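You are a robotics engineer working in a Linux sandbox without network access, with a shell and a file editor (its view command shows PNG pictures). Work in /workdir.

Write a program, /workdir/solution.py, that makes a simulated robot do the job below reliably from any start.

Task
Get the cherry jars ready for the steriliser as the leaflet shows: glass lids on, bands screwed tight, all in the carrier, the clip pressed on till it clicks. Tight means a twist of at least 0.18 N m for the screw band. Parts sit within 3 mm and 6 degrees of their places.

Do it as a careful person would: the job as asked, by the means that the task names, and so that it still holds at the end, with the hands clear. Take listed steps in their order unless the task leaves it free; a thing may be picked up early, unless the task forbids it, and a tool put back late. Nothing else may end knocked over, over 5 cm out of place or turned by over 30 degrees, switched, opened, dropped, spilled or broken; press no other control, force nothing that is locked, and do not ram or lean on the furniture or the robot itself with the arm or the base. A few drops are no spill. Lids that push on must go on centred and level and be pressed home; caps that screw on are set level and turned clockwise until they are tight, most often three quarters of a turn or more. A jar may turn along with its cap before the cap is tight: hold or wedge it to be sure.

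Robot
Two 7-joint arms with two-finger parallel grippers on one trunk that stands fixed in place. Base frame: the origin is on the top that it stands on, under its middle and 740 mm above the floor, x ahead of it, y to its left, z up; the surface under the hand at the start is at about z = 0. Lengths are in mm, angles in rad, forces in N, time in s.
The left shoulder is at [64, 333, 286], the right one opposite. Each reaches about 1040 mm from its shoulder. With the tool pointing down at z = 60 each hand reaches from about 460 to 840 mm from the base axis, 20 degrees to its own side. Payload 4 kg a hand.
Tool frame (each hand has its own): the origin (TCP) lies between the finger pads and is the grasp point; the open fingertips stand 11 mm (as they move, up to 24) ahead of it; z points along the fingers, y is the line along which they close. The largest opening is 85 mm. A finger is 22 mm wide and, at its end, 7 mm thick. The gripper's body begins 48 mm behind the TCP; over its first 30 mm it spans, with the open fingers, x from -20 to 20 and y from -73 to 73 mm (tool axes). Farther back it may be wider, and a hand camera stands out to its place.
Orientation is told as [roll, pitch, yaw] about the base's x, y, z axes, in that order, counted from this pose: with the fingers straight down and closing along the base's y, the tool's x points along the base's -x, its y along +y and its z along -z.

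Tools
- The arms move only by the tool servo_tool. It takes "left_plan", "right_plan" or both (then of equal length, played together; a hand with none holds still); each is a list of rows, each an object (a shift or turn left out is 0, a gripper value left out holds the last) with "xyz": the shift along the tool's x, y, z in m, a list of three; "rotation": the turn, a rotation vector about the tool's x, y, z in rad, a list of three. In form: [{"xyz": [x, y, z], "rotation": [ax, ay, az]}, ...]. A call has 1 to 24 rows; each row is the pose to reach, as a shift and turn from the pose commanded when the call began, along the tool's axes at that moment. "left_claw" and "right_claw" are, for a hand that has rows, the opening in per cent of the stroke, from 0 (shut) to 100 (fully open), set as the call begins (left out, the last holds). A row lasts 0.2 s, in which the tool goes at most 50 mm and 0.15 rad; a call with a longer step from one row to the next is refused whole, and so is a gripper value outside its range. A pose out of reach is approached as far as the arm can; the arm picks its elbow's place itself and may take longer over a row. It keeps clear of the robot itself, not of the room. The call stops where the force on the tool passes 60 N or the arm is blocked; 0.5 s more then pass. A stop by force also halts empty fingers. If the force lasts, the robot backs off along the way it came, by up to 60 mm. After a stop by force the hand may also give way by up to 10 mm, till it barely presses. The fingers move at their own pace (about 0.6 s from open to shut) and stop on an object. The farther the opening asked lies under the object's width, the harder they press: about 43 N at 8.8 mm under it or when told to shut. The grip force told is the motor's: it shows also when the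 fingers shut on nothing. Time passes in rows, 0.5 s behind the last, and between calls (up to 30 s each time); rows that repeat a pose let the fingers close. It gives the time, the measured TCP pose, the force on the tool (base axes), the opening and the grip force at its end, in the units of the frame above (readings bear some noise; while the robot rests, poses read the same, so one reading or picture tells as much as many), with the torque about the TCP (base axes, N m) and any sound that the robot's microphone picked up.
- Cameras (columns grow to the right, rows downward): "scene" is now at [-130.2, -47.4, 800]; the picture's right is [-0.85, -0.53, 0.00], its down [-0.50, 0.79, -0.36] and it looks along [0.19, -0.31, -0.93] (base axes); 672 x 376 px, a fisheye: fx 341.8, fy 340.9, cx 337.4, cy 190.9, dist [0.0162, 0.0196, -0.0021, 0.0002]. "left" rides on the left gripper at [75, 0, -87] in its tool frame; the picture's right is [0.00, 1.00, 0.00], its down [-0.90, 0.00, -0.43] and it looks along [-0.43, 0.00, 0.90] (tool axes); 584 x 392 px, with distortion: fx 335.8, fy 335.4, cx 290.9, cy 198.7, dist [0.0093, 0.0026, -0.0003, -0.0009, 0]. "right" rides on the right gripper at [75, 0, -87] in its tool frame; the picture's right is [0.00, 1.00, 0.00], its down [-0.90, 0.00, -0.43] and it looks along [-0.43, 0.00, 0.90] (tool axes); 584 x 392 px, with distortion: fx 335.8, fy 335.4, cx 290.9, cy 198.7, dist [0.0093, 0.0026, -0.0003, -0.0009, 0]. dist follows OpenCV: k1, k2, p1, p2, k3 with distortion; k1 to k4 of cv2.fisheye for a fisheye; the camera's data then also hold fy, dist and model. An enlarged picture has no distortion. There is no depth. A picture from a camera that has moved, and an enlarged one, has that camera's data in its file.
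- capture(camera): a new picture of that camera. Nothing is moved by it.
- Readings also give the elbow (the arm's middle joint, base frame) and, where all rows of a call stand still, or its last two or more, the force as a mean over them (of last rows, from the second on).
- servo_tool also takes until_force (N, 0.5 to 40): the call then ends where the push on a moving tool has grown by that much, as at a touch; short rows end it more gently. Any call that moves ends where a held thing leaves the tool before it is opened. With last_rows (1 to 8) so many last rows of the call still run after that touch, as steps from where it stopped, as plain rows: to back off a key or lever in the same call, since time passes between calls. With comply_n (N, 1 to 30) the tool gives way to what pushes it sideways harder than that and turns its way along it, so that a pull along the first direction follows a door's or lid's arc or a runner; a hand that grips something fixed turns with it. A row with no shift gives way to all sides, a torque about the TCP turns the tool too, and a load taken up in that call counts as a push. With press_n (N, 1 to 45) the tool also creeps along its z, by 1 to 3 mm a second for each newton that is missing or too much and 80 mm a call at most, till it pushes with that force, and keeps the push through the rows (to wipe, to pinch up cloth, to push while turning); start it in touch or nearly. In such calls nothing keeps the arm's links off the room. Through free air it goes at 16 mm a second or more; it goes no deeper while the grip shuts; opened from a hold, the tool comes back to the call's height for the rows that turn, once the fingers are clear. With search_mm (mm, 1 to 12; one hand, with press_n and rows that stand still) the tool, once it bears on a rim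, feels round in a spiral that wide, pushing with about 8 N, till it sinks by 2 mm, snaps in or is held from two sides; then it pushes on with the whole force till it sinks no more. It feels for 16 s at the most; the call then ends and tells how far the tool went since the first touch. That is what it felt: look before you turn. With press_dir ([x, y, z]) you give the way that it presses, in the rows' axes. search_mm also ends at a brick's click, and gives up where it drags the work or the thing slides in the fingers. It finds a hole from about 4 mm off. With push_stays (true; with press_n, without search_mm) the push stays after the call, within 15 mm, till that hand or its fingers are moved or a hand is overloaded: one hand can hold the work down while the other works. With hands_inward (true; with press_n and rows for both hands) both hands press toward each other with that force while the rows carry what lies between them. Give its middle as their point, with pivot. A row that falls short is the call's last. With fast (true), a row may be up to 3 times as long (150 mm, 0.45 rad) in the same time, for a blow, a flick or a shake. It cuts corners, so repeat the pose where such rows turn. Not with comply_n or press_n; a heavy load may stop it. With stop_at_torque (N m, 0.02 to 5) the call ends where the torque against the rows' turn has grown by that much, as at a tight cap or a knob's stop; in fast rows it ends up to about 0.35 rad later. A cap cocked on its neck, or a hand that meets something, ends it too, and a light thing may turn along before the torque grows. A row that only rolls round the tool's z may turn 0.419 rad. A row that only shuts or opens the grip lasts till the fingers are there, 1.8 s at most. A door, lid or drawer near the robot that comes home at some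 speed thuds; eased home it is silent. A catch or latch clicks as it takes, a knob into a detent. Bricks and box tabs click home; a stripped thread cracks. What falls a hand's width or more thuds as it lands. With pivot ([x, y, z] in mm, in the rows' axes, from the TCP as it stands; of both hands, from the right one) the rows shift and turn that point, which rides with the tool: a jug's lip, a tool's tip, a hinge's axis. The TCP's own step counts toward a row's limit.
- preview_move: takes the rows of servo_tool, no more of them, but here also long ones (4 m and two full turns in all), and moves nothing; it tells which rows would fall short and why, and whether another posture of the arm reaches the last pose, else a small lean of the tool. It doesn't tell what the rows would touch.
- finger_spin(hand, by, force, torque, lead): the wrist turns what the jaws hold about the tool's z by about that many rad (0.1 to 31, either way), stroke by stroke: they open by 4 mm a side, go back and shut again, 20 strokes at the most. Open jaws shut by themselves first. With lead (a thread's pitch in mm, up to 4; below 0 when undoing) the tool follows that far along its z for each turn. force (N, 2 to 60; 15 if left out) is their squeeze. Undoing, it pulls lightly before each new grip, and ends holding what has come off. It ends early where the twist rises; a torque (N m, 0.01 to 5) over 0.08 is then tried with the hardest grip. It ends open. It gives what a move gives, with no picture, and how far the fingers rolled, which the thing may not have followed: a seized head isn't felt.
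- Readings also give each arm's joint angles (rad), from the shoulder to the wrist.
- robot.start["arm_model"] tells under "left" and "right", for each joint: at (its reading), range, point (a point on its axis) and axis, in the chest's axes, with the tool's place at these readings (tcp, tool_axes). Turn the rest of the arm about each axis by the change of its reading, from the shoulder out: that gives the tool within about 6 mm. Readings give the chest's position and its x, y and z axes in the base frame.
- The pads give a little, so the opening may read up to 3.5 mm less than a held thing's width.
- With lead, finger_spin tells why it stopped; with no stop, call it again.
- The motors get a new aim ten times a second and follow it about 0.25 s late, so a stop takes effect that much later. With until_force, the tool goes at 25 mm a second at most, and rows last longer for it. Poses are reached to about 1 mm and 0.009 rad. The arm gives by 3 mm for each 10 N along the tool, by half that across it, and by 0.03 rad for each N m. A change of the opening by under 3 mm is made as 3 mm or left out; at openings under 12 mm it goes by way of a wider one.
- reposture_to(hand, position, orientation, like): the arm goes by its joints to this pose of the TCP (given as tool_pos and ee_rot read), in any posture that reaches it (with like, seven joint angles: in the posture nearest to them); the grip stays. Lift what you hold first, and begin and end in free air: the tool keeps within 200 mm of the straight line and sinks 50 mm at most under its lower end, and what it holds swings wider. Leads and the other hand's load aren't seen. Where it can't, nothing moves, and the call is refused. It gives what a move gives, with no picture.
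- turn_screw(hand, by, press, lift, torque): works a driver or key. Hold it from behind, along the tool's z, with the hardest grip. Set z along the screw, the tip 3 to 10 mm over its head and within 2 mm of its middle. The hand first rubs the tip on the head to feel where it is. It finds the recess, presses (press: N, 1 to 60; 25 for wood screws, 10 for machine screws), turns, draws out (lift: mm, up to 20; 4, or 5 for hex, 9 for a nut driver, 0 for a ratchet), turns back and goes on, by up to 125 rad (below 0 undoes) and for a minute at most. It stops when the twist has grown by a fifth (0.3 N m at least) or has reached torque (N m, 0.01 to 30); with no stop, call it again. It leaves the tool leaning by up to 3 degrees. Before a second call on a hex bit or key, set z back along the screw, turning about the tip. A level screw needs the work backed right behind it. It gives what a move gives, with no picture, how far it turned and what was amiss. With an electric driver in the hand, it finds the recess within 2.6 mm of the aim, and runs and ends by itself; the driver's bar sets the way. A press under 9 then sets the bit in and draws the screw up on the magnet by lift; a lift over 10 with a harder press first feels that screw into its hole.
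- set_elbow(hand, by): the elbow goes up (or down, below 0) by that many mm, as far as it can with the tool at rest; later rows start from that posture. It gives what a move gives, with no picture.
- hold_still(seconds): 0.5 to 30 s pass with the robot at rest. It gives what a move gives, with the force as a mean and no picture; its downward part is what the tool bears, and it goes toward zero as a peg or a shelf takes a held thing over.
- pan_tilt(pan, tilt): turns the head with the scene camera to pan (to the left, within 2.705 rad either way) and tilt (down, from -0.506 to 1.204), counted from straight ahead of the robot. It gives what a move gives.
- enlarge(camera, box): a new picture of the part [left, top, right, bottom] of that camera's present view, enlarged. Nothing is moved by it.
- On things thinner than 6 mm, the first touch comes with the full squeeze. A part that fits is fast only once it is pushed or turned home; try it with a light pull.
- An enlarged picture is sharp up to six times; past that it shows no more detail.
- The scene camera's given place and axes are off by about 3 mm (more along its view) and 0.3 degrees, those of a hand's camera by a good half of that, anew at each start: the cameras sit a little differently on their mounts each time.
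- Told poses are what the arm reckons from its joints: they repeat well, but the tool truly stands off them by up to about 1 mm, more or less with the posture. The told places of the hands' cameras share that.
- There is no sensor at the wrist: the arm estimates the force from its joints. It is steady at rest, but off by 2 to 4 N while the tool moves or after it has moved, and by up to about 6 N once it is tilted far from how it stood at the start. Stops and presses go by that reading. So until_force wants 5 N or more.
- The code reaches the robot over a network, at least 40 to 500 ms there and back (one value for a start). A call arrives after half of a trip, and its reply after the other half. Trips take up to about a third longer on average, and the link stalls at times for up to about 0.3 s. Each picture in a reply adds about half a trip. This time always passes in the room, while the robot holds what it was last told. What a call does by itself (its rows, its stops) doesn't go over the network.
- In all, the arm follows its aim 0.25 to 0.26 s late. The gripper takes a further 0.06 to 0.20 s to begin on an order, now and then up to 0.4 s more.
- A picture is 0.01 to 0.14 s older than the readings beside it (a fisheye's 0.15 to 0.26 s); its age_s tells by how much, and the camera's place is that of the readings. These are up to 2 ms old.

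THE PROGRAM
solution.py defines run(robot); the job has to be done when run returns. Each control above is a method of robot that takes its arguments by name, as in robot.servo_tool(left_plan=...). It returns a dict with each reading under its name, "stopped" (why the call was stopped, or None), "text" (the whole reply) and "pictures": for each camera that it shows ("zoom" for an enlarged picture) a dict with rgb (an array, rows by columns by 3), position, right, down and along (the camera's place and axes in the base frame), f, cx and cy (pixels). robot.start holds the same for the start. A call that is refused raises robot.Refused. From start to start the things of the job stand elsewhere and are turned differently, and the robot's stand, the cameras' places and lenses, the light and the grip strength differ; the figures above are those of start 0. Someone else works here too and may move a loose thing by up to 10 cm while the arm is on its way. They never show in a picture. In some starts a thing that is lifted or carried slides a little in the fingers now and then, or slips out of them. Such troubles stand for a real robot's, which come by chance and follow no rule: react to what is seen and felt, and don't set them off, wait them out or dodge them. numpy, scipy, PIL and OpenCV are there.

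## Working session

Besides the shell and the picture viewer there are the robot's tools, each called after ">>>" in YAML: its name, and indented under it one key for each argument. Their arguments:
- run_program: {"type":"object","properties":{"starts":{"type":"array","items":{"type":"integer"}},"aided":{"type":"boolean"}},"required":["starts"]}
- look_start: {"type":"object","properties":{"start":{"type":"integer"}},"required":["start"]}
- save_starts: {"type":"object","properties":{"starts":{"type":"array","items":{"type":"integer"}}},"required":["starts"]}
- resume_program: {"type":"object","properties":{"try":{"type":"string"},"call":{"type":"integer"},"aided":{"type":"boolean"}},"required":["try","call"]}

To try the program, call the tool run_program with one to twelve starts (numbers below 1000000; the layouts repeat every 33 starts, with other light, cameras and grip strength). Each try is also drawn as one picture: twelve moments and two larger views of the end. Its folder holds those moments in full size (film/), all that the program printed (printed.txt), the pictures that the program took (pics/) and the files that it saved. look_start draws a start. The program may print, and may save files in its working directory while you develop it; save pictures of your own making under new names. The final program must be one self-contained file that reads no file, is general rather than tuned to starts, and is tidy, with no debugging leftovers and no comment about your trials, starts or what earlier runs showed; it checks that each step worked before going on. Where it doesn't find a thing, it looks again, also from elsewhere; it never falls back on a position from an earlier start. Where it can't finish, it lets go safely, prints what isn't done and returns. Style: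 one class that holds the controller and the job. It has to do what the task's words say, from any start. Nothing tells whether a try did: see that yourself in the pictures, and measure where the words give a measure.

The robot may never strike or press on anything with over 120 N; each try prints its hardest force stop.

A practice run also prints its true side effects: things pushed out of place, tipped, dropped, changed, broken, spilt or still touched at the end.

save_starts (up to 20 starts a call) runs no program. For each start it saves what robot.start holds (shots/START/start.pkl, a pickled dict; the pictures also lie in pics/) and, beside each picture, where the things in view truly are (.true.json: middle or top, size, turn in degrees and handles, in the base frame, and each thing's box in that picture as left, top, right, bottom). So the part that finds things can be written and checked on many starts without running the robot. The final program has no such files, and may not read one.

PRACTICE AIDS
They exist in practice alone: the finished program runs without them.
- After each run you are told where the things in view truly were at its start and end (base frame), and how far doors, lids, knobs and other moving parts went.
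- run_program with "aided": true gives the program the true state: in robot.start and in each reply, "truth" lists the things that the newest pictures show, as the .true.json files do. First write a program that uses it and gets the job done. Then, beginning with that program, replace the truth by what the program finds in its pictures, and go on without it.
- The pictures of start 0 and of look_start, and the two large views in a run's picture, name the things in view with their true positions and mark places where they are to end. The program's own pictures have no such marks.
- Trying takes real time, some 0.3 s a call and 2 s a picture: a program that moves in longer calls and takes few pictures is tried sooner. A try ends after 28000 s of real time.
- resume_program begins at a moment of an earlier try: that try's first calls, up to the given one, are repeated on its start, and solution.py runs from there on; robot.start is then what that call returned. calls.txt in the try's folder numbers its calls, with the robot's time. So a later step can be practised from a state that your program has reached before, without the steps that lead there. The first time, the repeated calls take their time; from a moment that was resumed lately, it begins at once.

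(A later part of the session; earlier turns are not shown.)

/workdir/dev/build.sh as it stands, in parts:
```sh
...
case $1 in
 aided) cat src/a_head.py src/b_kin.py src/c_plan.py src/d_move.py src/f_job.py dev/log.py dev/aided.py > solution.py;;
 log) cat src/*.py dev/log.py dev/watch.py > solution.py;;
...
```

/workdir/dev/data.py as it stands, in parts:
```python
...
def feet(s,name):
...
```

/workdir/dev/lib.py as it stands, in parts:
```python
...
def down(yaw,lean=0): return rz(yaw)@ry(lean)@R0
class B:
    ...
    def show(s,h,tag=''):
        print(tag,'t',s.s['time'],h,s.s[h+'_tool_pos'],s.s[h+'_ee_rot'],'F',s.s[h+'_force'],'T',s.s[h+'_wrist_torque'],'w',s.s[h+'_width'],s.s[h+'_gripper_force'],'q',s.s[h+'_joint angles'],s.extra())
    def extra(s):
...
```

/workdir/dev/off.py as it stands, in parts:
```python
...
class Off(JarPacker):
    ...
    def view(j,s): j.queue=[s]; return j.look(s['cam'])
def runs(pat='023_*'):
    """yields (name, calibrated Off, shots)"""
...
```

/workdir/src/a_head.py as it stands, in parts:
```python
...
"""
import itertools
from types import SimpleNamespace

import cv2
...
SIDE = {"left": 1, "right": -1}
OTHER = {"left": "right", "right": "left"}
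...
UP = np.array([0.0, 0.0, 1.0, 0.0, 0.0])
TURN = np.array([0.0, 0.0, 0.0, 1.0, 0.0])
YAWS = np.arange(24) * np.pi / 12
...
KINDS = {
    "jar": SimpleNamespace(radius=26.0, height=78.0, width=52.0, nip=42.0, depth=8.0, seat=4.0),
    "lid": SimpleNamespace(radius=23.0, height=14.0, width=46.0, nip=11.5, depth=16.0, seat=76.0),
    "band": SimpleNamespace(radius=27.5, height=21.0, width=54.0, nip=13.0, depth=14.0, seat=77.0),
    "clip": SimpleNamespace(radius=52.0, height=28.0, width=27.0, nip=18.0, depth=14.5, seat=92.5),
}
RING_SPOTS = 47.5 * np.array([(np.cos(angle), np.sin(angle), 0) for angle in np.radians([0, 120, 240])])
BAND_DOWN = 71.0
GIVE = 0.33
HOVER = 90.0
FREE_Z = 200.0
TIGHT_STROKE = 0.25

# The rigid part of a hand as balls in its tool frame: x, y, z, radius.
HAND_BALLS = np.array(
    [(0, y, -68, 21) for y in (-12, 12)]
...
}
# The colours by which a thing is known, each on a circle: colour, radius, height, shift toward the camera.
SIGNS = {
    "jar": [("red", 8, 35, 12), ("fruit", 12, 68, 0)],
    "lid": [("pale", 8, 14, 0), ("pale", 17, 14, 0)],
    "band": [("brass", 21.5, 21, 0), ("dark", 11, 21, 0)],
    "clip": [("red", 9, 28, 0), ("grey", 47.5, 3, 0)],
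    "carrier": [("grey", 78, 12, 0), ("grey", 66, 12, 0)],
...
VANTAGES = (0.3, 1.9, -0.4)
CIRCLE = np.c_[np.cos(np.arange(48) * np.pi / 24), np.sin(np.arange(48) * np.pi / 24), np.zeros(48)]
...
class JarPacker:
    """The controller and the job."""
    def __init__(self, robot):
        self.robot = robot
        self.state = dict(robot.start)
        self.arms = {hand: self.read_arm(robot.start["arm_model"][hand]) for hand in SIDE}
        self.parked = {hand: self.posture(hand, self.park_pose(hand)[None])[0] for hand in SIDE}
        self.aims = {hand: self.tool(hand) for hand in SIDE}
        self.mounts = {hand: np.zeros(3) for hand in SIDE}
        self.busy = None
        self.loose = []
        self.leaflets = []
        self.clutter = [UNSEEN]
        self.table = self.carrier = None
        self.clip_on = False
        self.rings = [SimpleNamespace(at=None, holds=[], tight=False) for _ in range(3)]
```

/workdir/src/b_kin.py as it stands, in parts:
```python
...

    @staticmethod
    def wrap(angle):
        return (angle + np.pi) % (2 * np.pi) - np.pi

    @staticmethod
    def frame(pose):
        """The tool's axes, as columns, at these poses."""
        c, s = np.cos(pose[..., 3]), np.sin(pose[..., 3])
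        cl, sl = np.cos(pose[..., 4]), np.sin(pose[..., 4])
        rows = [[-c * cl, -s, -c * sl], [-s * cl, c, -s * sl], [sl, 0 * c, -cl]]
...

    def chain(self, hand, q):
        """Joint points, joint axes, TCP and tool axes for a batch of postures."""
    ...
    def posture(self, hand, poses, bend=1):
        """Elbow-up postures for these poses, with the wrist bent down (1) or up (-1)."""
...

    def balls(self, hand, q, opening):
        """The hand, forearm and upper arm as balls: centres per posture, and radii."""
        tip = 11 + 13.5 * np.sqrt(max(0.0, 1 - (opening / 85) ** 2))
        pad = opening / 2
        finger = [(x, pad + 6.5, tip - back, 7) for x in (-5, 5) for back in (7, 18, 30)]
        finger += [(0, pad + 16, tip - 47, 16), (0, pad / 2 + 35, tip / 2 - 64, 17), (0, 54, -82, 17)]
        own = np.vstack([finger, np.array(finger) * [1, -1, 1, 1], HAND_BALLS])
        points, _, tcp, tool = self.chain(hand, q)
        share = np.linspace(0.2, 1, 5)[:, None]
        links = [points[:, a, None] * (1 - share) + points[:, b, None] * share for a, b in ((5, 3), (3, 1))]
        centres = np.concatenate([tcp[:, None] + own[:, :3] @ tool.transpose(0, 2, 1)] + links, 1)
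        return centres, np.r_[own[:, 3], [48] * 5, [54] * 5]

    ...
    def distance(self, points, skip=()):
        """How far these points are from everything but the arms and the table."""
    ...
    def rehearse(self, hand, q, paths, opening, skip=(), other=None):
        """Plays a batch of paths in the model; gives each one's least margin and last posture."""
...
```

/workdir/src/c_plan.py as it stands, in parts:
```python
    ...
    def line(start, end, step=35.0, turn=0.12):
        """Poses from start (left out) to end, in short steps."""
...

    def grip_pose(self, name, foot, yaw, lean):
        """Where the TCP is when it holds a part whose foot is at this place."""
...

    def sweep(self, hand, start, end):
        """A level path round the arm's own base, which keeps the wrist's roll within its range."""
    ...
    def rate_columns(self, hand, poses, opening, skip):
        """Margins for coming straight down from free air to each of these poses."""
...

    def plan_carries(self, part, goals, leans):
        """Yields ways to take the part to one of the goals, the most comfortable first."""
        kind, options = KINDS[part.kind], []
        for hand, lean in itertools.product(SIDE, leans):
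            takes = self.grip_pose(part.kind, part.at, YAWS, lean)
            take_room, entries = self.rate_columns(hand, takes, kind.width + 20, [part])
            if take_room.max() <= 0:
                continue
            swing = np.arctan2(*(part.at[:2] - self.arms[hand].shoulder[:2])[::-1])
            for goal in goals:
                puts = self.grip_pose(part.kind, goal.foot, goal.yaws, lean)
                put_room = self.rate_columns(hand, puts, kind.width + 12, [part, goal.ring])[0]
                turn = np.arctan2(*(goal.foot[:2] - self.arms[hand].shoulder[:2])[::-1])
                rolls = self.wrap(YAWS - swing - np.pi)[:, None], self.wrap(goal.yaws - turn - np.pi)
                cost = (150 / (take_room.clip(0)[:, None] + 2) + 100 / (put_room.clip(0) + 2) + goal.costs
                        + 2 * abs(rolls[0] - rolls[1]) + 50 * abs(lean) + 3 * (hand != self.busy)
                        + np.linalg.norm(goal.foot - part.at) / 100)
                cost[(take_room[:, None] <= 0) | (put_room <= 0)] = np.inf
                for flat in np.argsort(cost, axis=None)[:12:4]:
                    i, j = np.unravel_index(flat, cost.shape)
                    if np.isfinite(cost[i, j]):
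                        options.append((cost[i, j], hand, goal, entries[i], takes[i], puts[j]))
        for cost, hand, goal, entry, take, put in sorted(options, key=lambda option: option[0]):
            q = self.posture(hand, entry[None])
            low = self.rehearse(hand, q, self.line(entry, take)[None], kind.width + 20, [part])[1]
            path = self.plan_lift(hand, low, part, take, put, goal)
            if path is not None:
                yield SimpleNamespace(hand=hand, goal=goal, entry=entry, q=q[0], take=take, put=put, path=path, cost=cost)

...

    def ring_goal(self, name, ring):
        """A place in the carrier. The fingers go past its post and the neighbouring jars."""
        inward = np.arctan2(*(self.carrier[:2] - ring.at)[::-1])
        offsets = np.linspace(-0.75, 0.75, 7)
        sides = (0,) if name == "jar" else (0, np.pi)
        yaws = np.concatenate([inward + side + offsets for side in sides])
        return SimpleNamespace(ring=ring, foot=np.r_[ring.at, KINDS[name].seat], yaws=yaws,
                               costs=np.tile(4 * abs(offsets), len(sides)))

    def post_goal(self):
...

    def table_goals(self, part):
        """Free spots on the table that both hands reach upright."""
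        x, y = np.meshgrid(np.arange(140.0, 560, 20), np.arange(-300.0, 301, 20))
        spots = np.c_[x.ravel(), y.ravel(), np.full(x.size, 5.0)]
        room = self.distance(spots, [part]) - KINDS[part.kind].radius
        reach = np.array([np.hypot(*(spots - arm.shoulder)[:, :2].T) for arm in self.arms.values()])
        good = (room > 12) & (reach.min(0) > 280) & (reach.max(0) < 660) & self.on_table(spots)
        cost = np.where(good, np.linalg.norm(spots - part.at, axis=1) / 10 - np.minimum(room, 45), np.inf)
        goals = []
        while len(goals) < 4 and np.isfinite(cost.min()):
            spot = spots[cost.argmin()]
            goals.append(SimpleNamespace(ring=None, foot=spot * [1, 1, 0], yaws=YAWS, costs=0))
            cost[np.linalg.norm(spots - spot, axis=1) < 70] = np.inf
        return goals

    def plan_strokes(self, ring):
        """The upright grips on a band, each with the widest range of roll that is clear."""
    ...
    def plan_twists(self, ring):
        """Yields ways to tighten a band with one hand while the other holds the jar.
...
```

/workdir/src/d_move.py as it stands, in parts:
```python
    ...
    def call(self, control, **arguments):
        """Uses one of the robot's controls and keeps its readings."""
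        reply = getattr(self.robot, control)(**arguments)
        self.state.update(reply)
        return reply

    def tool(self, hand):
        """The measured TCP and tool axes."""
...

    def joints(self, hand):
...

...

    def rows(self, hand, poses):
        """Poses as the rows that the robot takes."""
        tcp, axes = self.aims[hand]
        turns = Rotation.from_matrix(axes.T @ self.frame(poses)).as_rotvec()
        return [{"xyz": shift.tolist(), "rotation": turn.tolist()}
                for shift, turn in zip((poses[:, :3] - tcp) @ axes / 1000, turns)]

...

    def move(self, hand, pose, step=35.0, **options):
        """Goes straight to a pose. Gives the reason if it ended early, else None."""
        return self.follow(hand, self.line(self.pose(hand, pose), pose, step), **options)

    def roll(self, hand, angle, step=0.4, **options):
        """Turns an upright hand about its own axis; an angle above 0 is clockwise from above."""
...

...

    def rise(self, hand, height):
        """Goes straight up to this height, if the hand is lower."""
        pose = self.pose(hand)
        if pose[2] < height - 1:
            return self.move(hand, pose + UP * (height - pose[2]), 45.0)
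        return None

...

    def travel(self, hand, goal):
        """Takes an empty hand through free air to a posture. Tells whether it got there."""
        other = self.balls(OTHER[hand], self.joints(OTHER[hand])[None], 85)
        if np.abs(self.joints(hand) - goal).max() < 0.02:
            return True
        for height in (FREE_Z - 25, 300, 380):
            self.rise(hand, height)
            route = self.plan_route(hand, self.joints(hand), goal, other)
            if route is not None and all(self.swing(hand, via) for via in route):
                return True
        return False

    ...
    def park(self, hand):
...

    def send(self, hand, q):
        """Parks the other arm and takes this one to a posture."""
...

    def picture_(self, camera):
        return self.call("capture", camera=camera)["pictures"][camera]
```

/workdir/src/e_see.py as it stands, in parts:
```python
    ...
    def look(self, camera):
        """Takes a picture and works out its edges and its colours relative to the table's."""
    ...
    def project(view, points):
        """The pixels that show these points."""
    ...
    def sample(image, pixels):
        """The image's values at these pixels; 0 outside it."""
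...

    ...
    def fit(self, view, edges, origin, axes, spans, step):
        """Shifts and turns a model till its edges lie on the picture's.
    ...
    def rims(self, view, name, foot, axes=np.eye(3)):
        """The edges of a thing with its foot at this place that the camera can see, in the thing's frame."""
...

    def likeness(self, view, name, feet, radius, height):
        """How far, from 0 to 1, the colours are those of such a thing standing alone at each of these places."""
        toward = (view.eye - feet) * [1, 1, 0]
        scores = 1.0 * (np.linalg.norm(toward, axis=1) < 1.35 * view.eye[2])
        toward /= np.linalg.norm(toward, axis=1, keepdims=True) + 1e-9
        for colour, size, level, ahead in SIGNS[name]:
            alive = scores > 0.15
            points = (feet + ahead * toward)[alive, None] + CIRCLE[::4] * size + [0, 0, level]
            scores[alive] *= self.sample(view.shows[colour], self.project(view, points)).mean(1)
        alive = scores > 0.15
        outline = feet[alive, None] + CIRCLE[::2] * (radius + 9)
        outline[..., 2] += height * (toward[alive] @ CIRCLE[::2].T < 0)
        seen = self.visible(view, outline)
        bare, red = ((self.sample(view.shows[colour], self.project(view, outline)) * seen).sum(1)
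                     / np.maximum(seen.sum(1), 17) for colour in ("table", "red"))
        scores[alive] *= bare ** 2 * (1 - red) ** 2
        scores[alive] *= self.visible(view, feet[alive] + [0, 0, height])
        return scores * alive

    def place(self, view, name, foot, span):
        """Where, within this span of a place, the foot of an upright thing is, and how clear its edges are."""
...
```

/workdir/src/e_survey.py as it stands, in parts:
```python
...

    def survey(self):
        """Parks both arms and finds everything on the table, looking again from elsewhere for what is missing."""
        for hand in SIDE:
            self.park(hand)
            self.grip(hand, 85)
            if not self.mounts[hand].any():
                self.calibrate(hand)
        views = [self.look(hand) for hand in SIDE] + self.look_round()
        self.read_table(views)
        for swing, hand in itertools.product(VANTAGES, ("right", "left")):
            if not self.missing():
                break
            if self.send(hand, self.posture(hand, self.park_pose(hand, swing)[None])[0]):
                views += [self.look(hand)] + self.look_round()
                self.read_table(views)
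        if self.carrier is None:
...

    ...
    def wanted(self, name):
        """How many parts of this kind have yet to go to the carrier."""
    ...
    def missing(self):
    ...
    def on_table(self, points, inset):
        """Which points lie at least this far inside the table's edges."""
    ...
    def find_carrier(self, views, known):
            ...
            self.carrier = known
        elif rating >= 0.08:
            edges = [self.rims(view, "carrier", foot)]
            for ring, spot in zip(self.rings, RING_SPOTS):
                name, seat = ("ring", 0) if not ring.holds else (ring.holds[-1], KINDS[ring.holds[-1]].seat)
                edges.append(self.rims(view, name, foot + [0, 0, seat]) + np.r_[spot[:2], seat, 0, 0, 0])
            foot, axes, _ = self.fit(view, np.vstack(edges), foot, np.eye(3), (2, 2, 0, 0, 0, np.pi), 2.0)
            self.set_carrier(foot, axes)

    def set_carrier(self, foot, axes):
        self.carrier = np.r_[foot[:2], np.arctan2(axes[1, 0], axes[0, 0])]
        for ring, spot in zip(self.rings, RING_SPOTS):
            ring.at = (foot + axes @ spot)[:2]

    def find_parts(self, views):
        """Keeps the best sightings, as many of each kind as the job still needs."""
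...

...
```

```bash
cd /workdir && python - <<'E'
import re,glob,numpy as np
for f in sorted(glob.glob('runs/023_*/log.txt')):
    L=open(f).read().split('\n'); out=[]
    for l in L:
        if l.startswith('HELD'):
            v=[float(x) for x in re.findall(r'-?\d+\.\d*',l.replace('float64',''))]
            if max(map(abs,v))>2: out.append(l.split()[1]+str(v))
    dz=[];cur=[];z0=None
    for l in L:
        m=re.search(r'\} \[([-\d.]+), ([-\d.]+), ([-\d.]+)\]',l)
        if 'grip<run_down' in l and "_claw': 0.0" in l: z0=float(m.group(3))
        if 'roll<run_down' in l and 'press_n' in l: cur.append(round(z0-float(m.group(3)),1))
        if 'picture<tighten' in l and cur: dz.append(cur); cur=[]
    print(f[14:16],out,dz[:2])
E
grep -v '^   err' runs/023_start34/log.txt | grep -B3 -A12 -m1 'left the tool' | cut -c1-200; grep -l "216 374s tighten" runs/023*/log.txt
```

```text
16 ['band[0.1, 0.8, 6.8, 0.0]'] [[1.0, 1.4, 1.2, 1.2, 1.2, 1.1, 0.3], [1.1, 0.9, 0.9, 1.1, 1.3, 1.5, 0.0]]
33 [] []
34 ['jar[-0.4, 1.0, -2.7, 1.0]'] [[1.0, 1.1, 0.8, 1.3, 1.5, 0.9, 0.3], [1.4, 1.0, 1.2, 1.2, 1.4, 1.2, 0.4]]
37 [] []
38 ['jar[-0.9, -0.3, -5.9, 3.0]', 'lid[0.2, -1.7, -2.9, 0.0]', 'band[1.1, 0.6, 6.0, 0.0]'] [[1.1, 1.6, 1.2, 0.9, 1.1, 1.2, 0.2], [0.7, 1.5, 1.2, 1.2, 1.0, 1.3, 0.9]]
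39 ['band[0.1, 1.1, -9.0, 1.0]'] [[1.3, 1.2, 1.0, 1.0, 1.0, 1.1, 0.2], [0.9, 1.1, 1.0, 0.9, 1.2, 1.4, 0.2]]
40 ['jar[0.7, 1.3, -13.8, 89.0]'] []
44 [] [[1.0, 0.9, 1.2, 0.9, 1.0, 1.3, 0.2]]
46 [] [[1.1, 0.8, 1.1, 1.1, 1.0, 0.9, 0.1], [0.8, 0.9, 0.8, 0.9, 0.8, 0.9, 0.2]]
48 [] [[0.8, 1.1, 0.9, 1.3, 1.5, 1.0, 0.4], [1.2, 1.4, 1.1, 0.9, 1.4, 1.2, 0.2]]
60 [] []
61 [] [[1.2, 1.2, 1.0, 1.0, 1.1, 0.5, 0.2], [1.1, 1.3, 1.1, 1.2, 1.2, 1.0, 0.3]]
runs/023_start38/log.txt
```

```bash
cd /workdir && cat > /tmp/z.py <<'E'
import sys; sys.path.insert(0,'/workdir/dev')
from off import *
import collections
np.set_printoptions(suppress=True,linewidth=200)
E=collections.defaultdict(list)
for name,j,S in runs():
    for s in S:
        if 'survey' in s['who'] or 'take' in s['who']: continue
        h=s['cam']; tcp=np.array(s['s'][h+'_tool_pos']); w=s['s'][h+'_width']
        if abs(s['s'][h+'_ee_rot'][1])>.6 or tcp[2]<135: continue
        v=None
        for k,K in KINDS.items():
            if abs(w-K.width-11)>2.5: continue
            for f in feet(s,k):
                if np.hypot(*(f[:2]-tcp[:2]))<12 and abs(f[2]-K.seat)<8 and (k!='jar' or tcp[2]<160):
                    v=v or j.view(s); n='mouth' if k=='jar' else k
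                    f0=np.r_[f[:2],K.seat-3*(k=='band')]
                    o,B,sc=j.fit(v,j.rims(v,n,f0),f0,np.eye(3),(4,4,8,0,0,0),.8)
                    o2,sc2=j.place(v,n,f[:3],5)
                    E[k,round(f[2]/6)].append(np.r_[o-f[:3],sc,np.linalg.norm(o2-f[:3]),sc2])
for k,v in sorted(E.items()):
    v=np.array(v); print(k,len(v),'mean',v.mean(0).round(2),'sd',v.std(0).round(2),'min',v.min(0).round(2)[2:],'max',v.max(0).round(2)[2:])
E
python /tmp/z.py
```

```text
('band', 12) 33 mean [-0.22 -0.07  1.49  0.67  1.04  0.67] sd [1.26 1.08 1.57 0.02 0.54 0.03] min [-0.7   0.62  0.1   0.62] max [6.2  0.75 2.24 0.74]
('band', 13) 49 mean [-0.06  0.19  0.86  0.66  1.1   0.65] sd [0.98 1.   1.45 0.02 0.5  0.02] min [-1.9   0.61  0.3   0.61] max [4.7  0.69 3.07 0.69]
('clip', 16) 6 mean [-0.25 -0.17  0.48  0.66  0.53  0.66] sd [0.48 0.27 0.15 0.03 0.27 0.03] min [0.3  0.62 0.14 0.62] max [0.7  0.71 0.9  0.71]
('jar', 0) 2 mean [1.6  1.2  1.   0.66 3.07 0.64] sd [3.3  1.6  2.2  0.05 1.17 0.07] min [-1.2   0.61  1.9   0.57] max [3.2  0.72 4.23 0.72]
('jar', 1) 34 mean [-0.18 -0.07  0.37  0.68  0.78  0.68] sd [0.51 0.67 0.78 0.02 0.38 0.02] min [-1.    0.62  0.11  0.62] max [2.3  0.72 1.38 0.72]
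('lid', 13) 36 mean [-0.47  0.19 -1.31  0.65  1.11  0.64] sd [1.21 1.23 2.71 0.08 0.95 0.08] min [-8.2   0.47  0.09  0.46] max [4.2  0.75 4.09 0.75]
```

```bash
cd /workdir && git init -q . 2>/dev/null; cp -r src /tmp/src_old; rm -rf .git; python - <<'E'
def sub(p,a,b,n=1):
    s=open(p).read(); assert s.count(a)>=1,(p,a); open(p,'w').write(s.replace(a,b) if n==0 else s.replace(a,b,n))
p='src/d_move.py'
s=open(p).read()
i=s.index('    def rows('); k=s.index('    def move(')
s=s[:i]+'''    def rows(self, hand, places, frames):
        """TCP places and tool axes as the rows that the robot takes."""
        tcp, axes = self.aims[hand]
        turns = Rotation.from_matrix(axes.T @ frames).as_rotvec()
        return {hand + "_plan": [{"xyz": shift.tolist(), "rotation": turn.tolist()}
                                 for shift, turn in zip((places - tcp) @ axes / 1000, turns)]}

    def follow(self, hand, path, frames=None, **options):
        """Plays a path and keeps track of the pose commanded. Gives the reason if it ended early."""
        frames = self.frame(path) if frames is None else frames
        for first in range(0, len(path), 24):
            places, turns = path[first:first + 24, :3], frames[first:first + 24]
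            try:
                reply = self.call("servo_tool", **self.rows(hand, places, turns), **options)
            except self.robot.Refused:
                return "refused"
            ended = reply["stopped"] or ("out of reach" if "out of reach" in reply["text"] else None)
            tcp, axes = self.tool(hand)
            if ended:
                self.aims[hand] = tcp, axes
                return ended
            aim = places[-1].copy()
            if "press_n" in options:
                aim[2] = tcp[2] - GIVE * options["press_n"]
            elif np.linalg.norm(tcp - aim) > 2.5 and np.linalg.norm(self.state[hand + "_force"]) < 6:
                aim = tcp
            self.aims[hand] = aim, turns[-1]
        return None

'''+s[k:]
i=s.index('    def rise('); k=s.index('    def travel(')
s=s[:i]+'''    def holds(self, hand, name):
        """Whether the fingers are shut on such a part."""
        return abs(self.state[hand + "_width"] + 0.5 - KINDS[name].width) < 4

    def rise(self, hand, height):
        """Goes straight up to this height, if the hand is lower."""
        pose = self.pose(hand)
        if pose[2] > height - 1:
            return None
        path = self.line(pose, pose + UP * (height - pose[2]), 45.0)
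        return self.follow(hand, path, np.tile(self.aims[hand][1], (len(path), 1, 1)))

    def feel(self, hand, pose):
        """Goes slowly toward a pose till it touches something. Gives how far from the pose it ends."""
        self.move(hand, pose, 6.0, until_force=8)
        return np.linalg.norm(self.tool(hand)[0] - pose[:3])

    def reachable(self, hand, path):
        """Asks the robot whether it can follow this path from where the hand is."""
        poses = path[np.unique(np.linspace(0, len(path) - 1, 24).round().astype(int))]
        return "fall short" not in self.call("preview_move", **self.rows(hand, poses[:, :3], self.frame(poses)))["text"]

'''+s[k:]
s=s[:s.index('    def picture_')]
s=s.replace('''        self.state.update(reply)
''','''        self.state.update(reply)
        self.sounds += re.findall("heard: (.*)", reply["text"])
''')
open(p,'w').write(s)

p='src/a_head.py'
sub(p,'import itertools\n','import itertools\nimport re\n')
sub(p,'''        self.loose = []
''','''        self.sounds = []
        self.misses = []
        self.loose = []
''')
sub(p,'holds=[], tight=False)','holds=[], seat=0.0, tight=False)')
sub(p,'''TIGHT_STROKE = 0.25
''','''TIGHT_STROKE = 0.25
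TIGHT_TORQUE = 0.5
NUDGES = [(0, 0), (0, 0), (2.2, 0), (-2.2, 0), (0, 2), (0, -2), (4.5, 0), (-4.5, 0)]
''')
sub(p,'''    "lid": [("pale", 8''','''    "mouth": [("fruit", 12, 68, 0)],
    "lid": [("pale", 8''')

p='src/b_kin.py'
sub(p,'''    def balls(self, hand, q, opening):
        """The hand, forearm and upper arm as balls: centres per posture, and radii."""
        tip = 11 + 13.5 * np.sqrt(max(0.0, 1 - (opening / 85) ** 2))
        pad = opening / 2
''','''    @staticmethod
    def tip(opening):
        """How far the fingertips stand ahead of the TCP."""
        return 11 + 13.5 * np.sqrt(max(0.0, 1 - (opening / 85) ** 2))

    def balls(self, hand, q, opening):
        """The hand, forearm and upper arm as balls: centres per posture, and radii."""
        tip, pad = self.tip(opening), opening / 2
''')

p='src/c_plan.py'
sub(p,'self.on_table(spots)','self.on_table(spots, 70)')
sub(p,'''            swing = np.arctan2(*(part.at[:2] - self.arms[hand].shoulder[:2])[::-1])
''','''            swing = np.arctan2(*(part.at[:2] - self.arms[hand].shoulder[:2])[::-1])
            take_cost = 150 / (take_room.clip(0) + 2) + sum(
                20 * (abs(self.wrap(YAWS - yaw)) < 0.6) for yaw in self.missed(part.kind, part.at))
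''')
sub(p,"cost = (150 / (take_room.clip(0)[:, None] + 2) + 100","cost = (take_cost[:, None] + 100")
s=open(p).read()
i=s.index('        for cost, hand, goal, entry, take, put in sorted'); k=s.index('    def ring_goal')
s=s[:i]+'''        for _, hand, goal, entry, take, put in sorted(options, key=lambda option: option[0]):
            plan = SimpleNamespace(hand=hand, part=part, goal=goal, entry=entry, take=take, put=put,
                                   q=self.posture(hand, entry[None])[0])
            if self.plan_lift(plan):
                yield plan

    def plan_lift(self, plan):
        """Adds the lowest clear path from the grip to where the camera sees the goal past the part."""
        hand, part, take, kind = plan.hand, plan.part, plan.take, KINDS[plan.part.kind]
        room, q = self.rehearse(hand, plan.q[None], self.line(plan.entry, take)[None], kind.width + 20, [part])
        along = self.frame(plan.put)[:, 2]
        lookout = plan.put.copy()
        lookout[:3] += along / along[2] * max(CARRY_Z - plan.goal.foot[2], HOVER)
        lookout[:2] += 20 * np.array([np.cos(lookout[3]), np.sin(lookout[3])])
        for height in (CARRY_Z, 170, 230, 300) * int(room[0] > 0):
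            level = take[2] - part.at[2] + height
            arc = self.sweep(hand, *(np.r_[pose[:2], max(level, pose[2]), pose[3:]] for pose in (take, lookout)))
            arc[:, 3] += np.round((take[3] - arc[0, 3]) / (2 * np.pi)) * 2 * np.pi
            stops = [arc[-1], *(np.r_[place, arc[-1, 3:]] for place in (
                lookout[:3], (*plan.put[:2], lookout[2]), plan.put[:3]))]
            legs = [self.line(take, arc[0]), arc[1:], *itertools.starmap(self.line, itertools.pairwise(stops))]
            load = arc[:, :3] + kind.depth * self.frame(arc)[..., 2]
            if (self.distance(load, [part]).min() > min(kind.radius, kind.nip) + 8
                    and self.rehearse(hand, q, np.vstack(legs)[None], kind.width + 4, [part, plan.goal.ring])[0][0] > 0):
                plan.path = np.vstack(legs[:3])
                return True
        return False

    def missed(self, name, place):
        """The yaws of the grips that have failed on such a part at this place."""
        return [yaw for kind, at, yaw in self.misses if kind == name and np.linalg.norm(at - place) < 30]

'''+s[k:]
open(p,'w').write(s)
sub('src/a_head.py','FREE_Z = 200.0\n','CARRY_Z = 128.0\nFREE_Z = 200.0\n')

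p='src/e_see.py'
s=open(p).read()
i=s.index('    def likeness('); k=s.index('        alive = scores > 0.15\n        outline')
s=s[:i]+'''    def colouring(self, view, name, feet):
        """How far, from 0 to 1, the colours are those of such a thing at each of these places."""
        toward = (view.eye - feet) * [1, 1, 0]
        scores = 1.0 * (np.linalg.norm(toward, axis=1) < 1.35 * view.eye[2])
        toward /= np.linalg.norm(toward, axis=1, keepdims=True) + 1e-9
        for colour, size, level, ahead in SIGNS[name]:
            alive = scores > 0.15
            points = (feet + ahead * toward)[alive, None] + CIRCLE[::4] * size + [0, 0, level]
            scores[alive] *= self.sample(view.shows[colour], self.project(view, points)).mean(1)
        return scores

    def likeness(self, view, name, feet, radius, height):
        """The same for a thing that stands alone, with bare table all round it."""
        scores, toward = self.colouring(view, name, feet), view.eye - feet
'''+s[k:]
s+='''
    def spot(self, view, name, foot, span):
        """Where, within this span of a place, a close picture shows an upright thing; None if it doesn't."""
        foot, contrast = self.place(view, name, foot, span)
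        foot, contrast = self.place(view, name, foot, 1)
        return foot if contrast > CLEAR_EDGES[name] and self.colouring(view, name, foot[None])[0] > 0.2 else None

    def spot_held(self, view, hand, name):
        """The foot of the part between the fingers and its tilt about their closing line; None if it doesn't show."""
        kind, (tcp, axes), (yaw, lean) = KINDS[name], self.tool(hand), self.pose(hand)[3:]
        level = Rotation.from_euler("z", yaw).as_matrix()
        nip = tcp + kind.depth * axes[:, 2] - [0, 0, 3 * abs(lean)]
        edges = self.rims(view, name, nip - [0, 0, kind.nip], level) - [0, 0, kind.nip, 0, 0, 0]
        nip, turned, contrast = self.fit(view, edges, nip, level, (3.5, 1, 11, 0, 0.1 * (name != "lid"), 0), 0.7)
        foot = nip - kind.nip * turned[:, 2]
        heights = np.arange(kind.nip % 25, kind.height, 25)
        view.blocks = np.vstack([view.blocks, [(*(foot + [0, 0, height]), kind.width / 2 + 2) for height in heights]])
        return (foot, np.arcsin(turned[:, 2] @ level[:, 0])) if contrast > 0.4 else None

    def spot_carrier(self, view, place, span, turn):
        """Where the carrier with all it holds is, within this span and turn of a place; None if it doesn't show."""
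        foot, axes = np.r_[place[:2], 0], Rotation.from_euler("z", place[2]).as_matrix()
        edges = []
        for ring, spot in sorted(zip(self.rings, RING_SPOTS), key=lambda pair: not pair[0].holds):
            name = ring.holds[-1].replace("jar", "mouth") if ring.holds else "ring"
            seat = spot + [0, 0, ring.seat]
            edges.append(self.rims(view, name, foot + axes @ seat, axes) + np.r_[seat, 0, 0, 0])
            if ring.holds and turn < 0.5:
                view.blocks = np.vstack([view.blocks, [(*(foot + axes @ spot)[:2], z, 29) for z in (25, 45, 65)]])
        edges = np.vstack([*edges, self.rims(view, "carrier", foot, axes)])
        if len(edges) < 40:
            return None
        step = 1.5 * np.linalg.norm(foot - view.eye) / view.f
        foot, axes, contrast = self.fit(view, edges, foot, axes, (span, span, 0, 0, 0, turn), min(step, 2))
        return np.r_[foot[:2], np.arctan2(axes[1, 0], axes[0, 0])] if contrast > 0.3 else None
'''
open(p,'w').write(s)
sub('src/a_head.py','# The colours by which','CLEAR_EDGES = {"jar": 0.5, "mouth": 0.5, "lid": 0.33, "band": 0.5, "clip": 0.5}\n# The colours by which')

p='src/e_survey.py'
s=open(p).read()
i=s.index('        elif rating >= 0.08:'); k=s.index('    def find_parts(')
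s=s[:i]+'''        elif rating >= 0.08:
            self.set_carrier(self.spot_carrier(view, foot, 2, np.pi))

    def set_carrier(self, place):
        """Takes note of the carrier's place and turn, if they were found."""
        if place is not None:
            self.carrier = place
            for ring, spot in zip(self.rings, Rotation.from_euler("z", place[2]).apply(RING_SPOTS)):
                ring.at = place[:2] + spot[:2]
        return place is not None

'''+s[k:]
s=s.replace('''    def survey(self):''','''    def survey(self, thorough=False):''').replace('''        for swing, hand in itertools.product(VANTAGES, ("right", "left")):
            if not self.missing():''','''        for swing, hand in itertools.product(VANTAGES, ("right", "left")):
            if not (self.missing() or thorough and swing == VANTAGES[0]):''')
open(p,'w').write(s)
E
cat > src/f_job.py <<'E'

    # ------------------------------------------------------------------ the job

    def run(self):
        try:
            self.survey()
            for name in ("jar", "lid", "band"):
                self.fetch(name)
            for ring in self.rings:
                self.screw(ring)
            self.sounds.clear()
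            self.fetch("clip")
            self.press_clip()
        except (RuntimeError, self.robot.Refused) as trouble:
            undone = [f"{self.wanted(name)} {name}(s) to put in place" for name in KINDS if self.wanted(name)]
            undone += [f"{sum(not ring.tight for ring in self.rings)} band(s) to tighten", "the clip to press on"]
            print(f"Not finished: {trouble}. Left to do: {', '.join(undone)}.")
        for hand in SIDE:
            self.let_go(hand)

    def let_go(self, hand):
        """Sets down whatever the hand still holds, and takes it clear."""
        width = self.state[hand + "_width"]
        if width > 5 and self.state[hand + "_gripper_force"] > 10:
            self.feel(hand, self.pose(hand) * (1 - UP))
            self.grip(hand, width + 12)
        self.rise(hand, 250)

    def fetch(self, name):
        """Brings all parts of this kind to their places."""
        fruitless = 0
        for _ in range(16):
            plan = self.approach(name)
            if plan is None:
                fruitless += 1
                if fruitless > 2:
                    break
                self.survey(thorough=True)
            elif not self.sight(plan):
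                self.start_over(plan)
            elif self.plan_lift(plan) and not (self.take(plan) and self.put(plan)):
                self.start_over(plan)
            if not self.wanted(name):
                return
        raise RuntimeError(f"a {name} could not be found, reached or seated")

    def start_over(self, plan):
        self.misses.append((plan.part.kind, plan.part.at, plan.take[3]))
        self.survey()

    def approach(self, name):
        """Takes a hand above a part of this kind and gives the plan for it, or None.

        A part that no hand can bring to its place in one go is moved to a handier spot first.
        """
        parts = sorted((part for part in self.loose if part.kind == name),
                       key=lambda part: np.linalg.norm(part.at[:2] - self.carrier[:2]))
        goals = [self.post_goal()] if name == "clip" else [
            self.ring_goal(name, ring) for ring in self.rings if len(ring.holds) == list(KINDS).index(name)]
        for plan in itertools.chain(
                *(self.plan_carries(part, goals, (0, 0.17, -0.17, 0.33, -0.33)) for part in parts),
                *(self.plan_carries(part, self.table_goals(part), (0, 0.3, -0.3, 0.55, -0.55)) for part in parts)):
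            whole = np.vstack([self.line(plan.entry, plan.take), plan.path, plan.put])
            if self.send(plan.hand, plan.q) and self.reachable(plan.hand, whole):
                return plan
        return None

    def sight(self, plan):
        """Looks at the part and its neighbours from close by. Tells whether it is still there."""
        hand, part = plan.hand, plan.part
        self.move(hand, plan.take + UP * HOVER, 45.0, **{hand + "_claw": (KINDS[part.kind].width + 20) / 0.85})
        view = self.look(hand)
        for other in sorted(self.loose, key=lambda other: np.linalg.norm(other.at - part.at))[:4]:
            foot = self.spot(view, other.kind, other.at, 24)
            if foot is not None:
                other.at = foot
            elif other is part:
                return False
        plan.take = self.grip_pose(part.kind, part.at, *plan.take[3:])
        return True

    def take(self, plan):
        """Grips the part. Tells whether it is between the fingers."""
        hand, name = plan.hand, plan.part.kind
        self.move(hand, plan.take + UP * (HOVER - 10))
        if any(self.feel(hand, plan.take) < 3 for _ in range(2)):
            self.grip(hand, 0)
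            if self.holds(hand, name):
                return True
            self.grip(hand, KINDS[name].width + 20)
        return False

    def put(self, plan):
        """Carries the part to its goal and seats it there, or else brings it back. Tells whether it is seated."""
        hand, part, goal = plan.hand, plan.part, plan.goal
        lifted = plan.take[2] + 15
        stopped = self.rise(hand, lifted) or self.follow(hand, plan.path[plan.path[:, 2] > lifted])
        for _ in range(3):
            pose = None if stopped or not self.holds(hand, part.kind) else self.aim(plan)
            if pose is None:
                break
            if self.seat(hand, pose, 7):
                pose = self.pose(hand)
                self.grip(hand, KINDS[part.kind].width + 12)
                self.rise(hand, pose[2] + HOVER)
                if self.confirm(hand, part, goal):
                    return True
                self.feel(hand, pose)
                self.grip(hand, 0)
            stopped = self.rise(hand, plan.path[-1, 2]) or self.move(hand, plan.path[-1])
        if self.holds(hand, part.kind):
            nearest = np.linalg.norm(plan.path[:, :3] - self.pose(hand)[:3], axis=1).argmin()
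            back = plan.path[nearest::-1]
            self.move(hand, back[0])
            self.follow(hand, back[back[:, 2] > plan.take[2] + 30])
            self.feel(hand, self.pose(hand) * (1 - UP))
        self.grip(hand, KINDS[part.kind].width + 12)
        return False

    def aim(self, plan):
        """The pose that seats the held part, from a picture of it and its goal; None if there is none."""
        hand, name, goal = plan.hand, plan.part.kind, plan.goal
        view = self.look(hand)
        held = self.spot_held(view, hand, name)
        if held is None:
            return None
        if goal.foot[2] > 0:
            if not (self.find_top(view, goal.ring) if name in ("lid", "band") else
                    self.set_carrier(self.spot_carrier(view, self.carrier, 16, 0.12))):
                return None
            goal.foot[:2] = goal.ring.at if goal.ring else self.carrier[:2]
        (foot, tilt), (tcp, axes), here = held, self.tool(hand), self.pose(hand)
        pose = here - [0, 0, 0, 0, tilt * (abs(tilt) > 0.025)]
        pose[:3] = goal.foot - self.frame(pose) @ axes.T @ (foot - tcp)
        above = np.r_[pose[:2], here[2], pose[3:]]
        path = np.vstack([self.line(here, above), self.line(above, pose)])
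        room = self.rehearse(hand, self.joints(hand)[None], path[None], KINDS[name].width + 4, [plan.part, goal.ring])[0]
        return pose if room[0] > 0 and not self.move(hand, above) else None

    def find_top(self, view, ring):
        """Finds the top of what stands in a ring, and with it the carrier. Tells whether it shows."""
        foot = self.spot(view, ring.holds[-1].replace("jar", "mouth"), np.r_[ring.at, ring.seat], 16)
        return foot is not None and self.set_carrier(self.carrier + np.r_[foot[:2] - ring.at, 0])

    def seat(self, hand, pose, slack):
        """Lowers the held part till it touches, and shifts it a little while it does so too early."""
        for nudge in NUDGES:
            goal = pose + np.r_[self.frame(pose)[:2, :2] @ nudge, 0, 0, 0]
            if any(nudge):
                self.rise(hand, self.pose(hand)[2] + 4)
                self.move(hand, np.r_[goal[:2], self.pose(hand)[2:]])
            short = self.feel(hand, goal - UP * 14)
            if short < 14 + slack:
                return short > 1.5
        return False

    def confirm(self, hand, part, goal):
        """Looks whether the part sits at its goal, and takes note if so."""
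        foot = self.spot(self.look(hand), part.kind.replace("jar", "mouth"), goal.foot, 8)
        if foot is None or np.linalg.norm(foot - goal.foot) > 4.5:
            return False
        part.at = foot
        if goal.foot[2] > 0:
            self.loose = [other for other in self.loose if other is not part]
            self.clip_on = goal.ring is None
        if goal.ring:
            goal.ring.holds.append(part.kind)
            goal.ring.seat = goal.foot[2]
        return True

    def screw(self, ring):
        for _ in range(4):
            if self.run_down(ring) and self.tighten(ring):
                return
            self.survey(thorough=True)
        raise RuntimeError("a band could not be screwed tight")

    def run_down(self, ring):
        """Turns a band down its thread, stroke by stroke. Tells whether its height shows that it is down."""
        tops = sorted(self.plan_strokes(ring), key=lambda top: (-top.half, top.hand != self.busy))
        top = next((top for top in tops if self.send(top.hand, top.q)), None)
        if top is None or not self.find_top(self.look(top.hand), ring):
            return False
        hand, band = top.hand, KINDS["band"]
        grip = np.r_[ring.at, top.grip[2:]]
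        touch = np.r_[ring.at, BAND_DOWN + band.height + self.tip(36), grip[3:]]
        for attempt in range(3):
            self.rise(hand, touch[2] + 18)
            self.move(hand, touch + UP * 18, **{hand + "_claw": 36 / 0.85})
            high = self.feel(hand, touch - UP * 8) - 8
            self.rise(hand, touch[2] + 18)
            if not 1.5 < high < 10 or attempt == 2:
                break
            self.grip(hand, 64)
            self.feel(hand, grip + UP * high)
            self.roll(hand, -top.half)
            strokes = int(np.ceil((high / PITCH * np.pi + 0.7) / top.half))
            for left in reversed(range(strokes)):
                self.grip(hand, 0)
                self.roll(hand, 2 * top.half, 0.3, press_n=10)
                self.grip(hand, 64)
                self.move(hand, grip + UP * high * left / strokes - TURN * top.half)
                self.roll(hand, -top.half * (2 if left else 1))
        self.move(hand, np.r_[ring.at, top.entry[2:]], **{hand + "_claw": 64 / 0.85})
        ring.seat = BAND_DOWN + np.clip(high, 0, 6)
        return abs(high) <= 2.5

    def tighten(self, ring):
        """Twists a band tight while the other hand holds the jar. Tells whether it is, and stands in its ring."""
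        for plan in self.plan_twists(ring):
            top, hold = plan.top, plan.hold
            hand, helper = top.hand, OTHER[top.hand]
            approach = np.vstack([self.line(hold.entry, hold.back), self.line(hold.back, hold.grip)])
            if self.send(hand, top.q) and self.travel(helper, hold.q) and self.reachable(helper, approach):
                break
        else:
            return False
        if not self.find_top(self.look(hand), ring):
            return False
        offset = np.r_[ring.at - top.grip[:2], 0, 0, 0]
        grip, lift = top.grip + offset, plan.lift + offset
        self.grip(helper, 70)
        self.move(hand, grip + UP * 35, **{hand + "_claw": 64 / 0.85})
        if self.feel(hand, grip) < 3:
            self.grip(hand, 0)
        if self.holds(hand, "band") and not (self.follow(hand, lift) or self.roll(hand, -TIGHT_STROKE)):
            if all(self.feel(helper, pose + offset) < 4 for pose in (hold.back, hold.grip)):
                self.grip(helper, 0)
                ring.tight = self.twist(hand, helper)
                self.grip(helper, 70)
                self.move(helper, hold.back + offset, 20.0)
            self.move(helper, hold.entry + offset)
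        if plan.shift[2] and self.holds(hand, "band"):
            self.move(hand, grip + UP * plan.shift[2])
            self.seat(hand, grip, 12)
        self.grip(hand, 64)
        self.rise(hand, top.entry[2])
        self.move(hand, top.entry)
        self.park(helper)
        foot = self.spot(self.look(hand), "band", np.r_[ring.at, BAND_DOWN], 8)
        return ring.tight and foot is not None and np.linalg.norm(foot[:2] - ring.at) < 5

    def twist(self, hand, helper):
        """Turns the band till both arms bear the torque. Tells whether they do."""
        def torques():
            return np.array([-self.state[hand + "_wrist_torque"][2], self.state[helper + "_wrist_torque"][2]])

        start = self.pose(hand)
        end = start - TURN * 2 * TIGHT_STROKE
        for _ in range(10):
            if not (self.holds(hand, "band") and self.holds(helper, "jar")):
                break
            idle = torques()
            self.roll(hand, 2 * TIGHT_STROKE, 0.05, stop_at_torque=0.3)
            for _ in range(20):
                borne = torques() - idle
                if borne.min() > TIGHT_TORQUE or borne.mean() > 1.5 * TIGHT_TORQUE:
                    return True
                if self.pose(hand, end)[3] < end[3] + 0.01 or self.roll(hand, 0.03):
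                    break
            self.grip(hand, 64)
            self.move(hand, start)
            self.grip(hand, 0)
        return False

    def press_clip(self):
        """Presses on the clip's knob with the shut fingers, harder and harder till it is heard to click."""
        clip, options = KINDS["clip"], []
        for hand, lean in itertools.product(SIDE, (0, 0.15, -0.15)):
            poses = np.array([(*self.carrier[:2], clip.seat + clip.height, yaw, lean) for yaw in YAWS])
            poses[:, :3] -= self.tip(0) * self.frame(poses)[..., 2]
            rooms, entries = self.rate_columns(hand, poses, 40, [])
            for room, pose, q in zip(rooms, poses, self.posture(hand, entries)):
                if room > 0:
                    cost = 50 / (room + 2) + 60 * abs(lean) + np.abs(q - self.joints(hand)).sum()
                    options.append((cost, hand, pose, q))
        for _, hand, pose, q in sorted(options, key=lambda option: option[0])[:30:6]:
            foot = self.send(hand, q) and self.spot(self.look(hand), "clip", np.r_[self.carrier[:2], clip.seat], 16)
            if not np.any(foot):
                self.survey()
                continue
            pose[:2] += foot[:2] - self.carrier[:2]
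            self.move(hand, pose + UP * 20, **{hand + "_claw": 0})
            if abs(self.feel(hand, pose - UP * 10) - 11) < 5:
                for force in (15, 25, 35, 45):
                    if not self.clicked():
                        self.follow(hand, np.tile(self.pose(hand), (5, 1)), press_n=force)
                if not self.clicked():
                    self.move(hand, self.pose(hand) - UP * GIVE * 11, 0.7)
            self.rise(hand, FREE_Z)
            self.grip(hand, 85)
            if self.clicked():
                return
        raise RuntimeError("the clip did not click")

    def clicked(self):
        return any(re.search("snap|click", sound) for sound in self.sounds)


def run(robot):
    JarPacker(robot).run()
E
```

```text
(no output)
```

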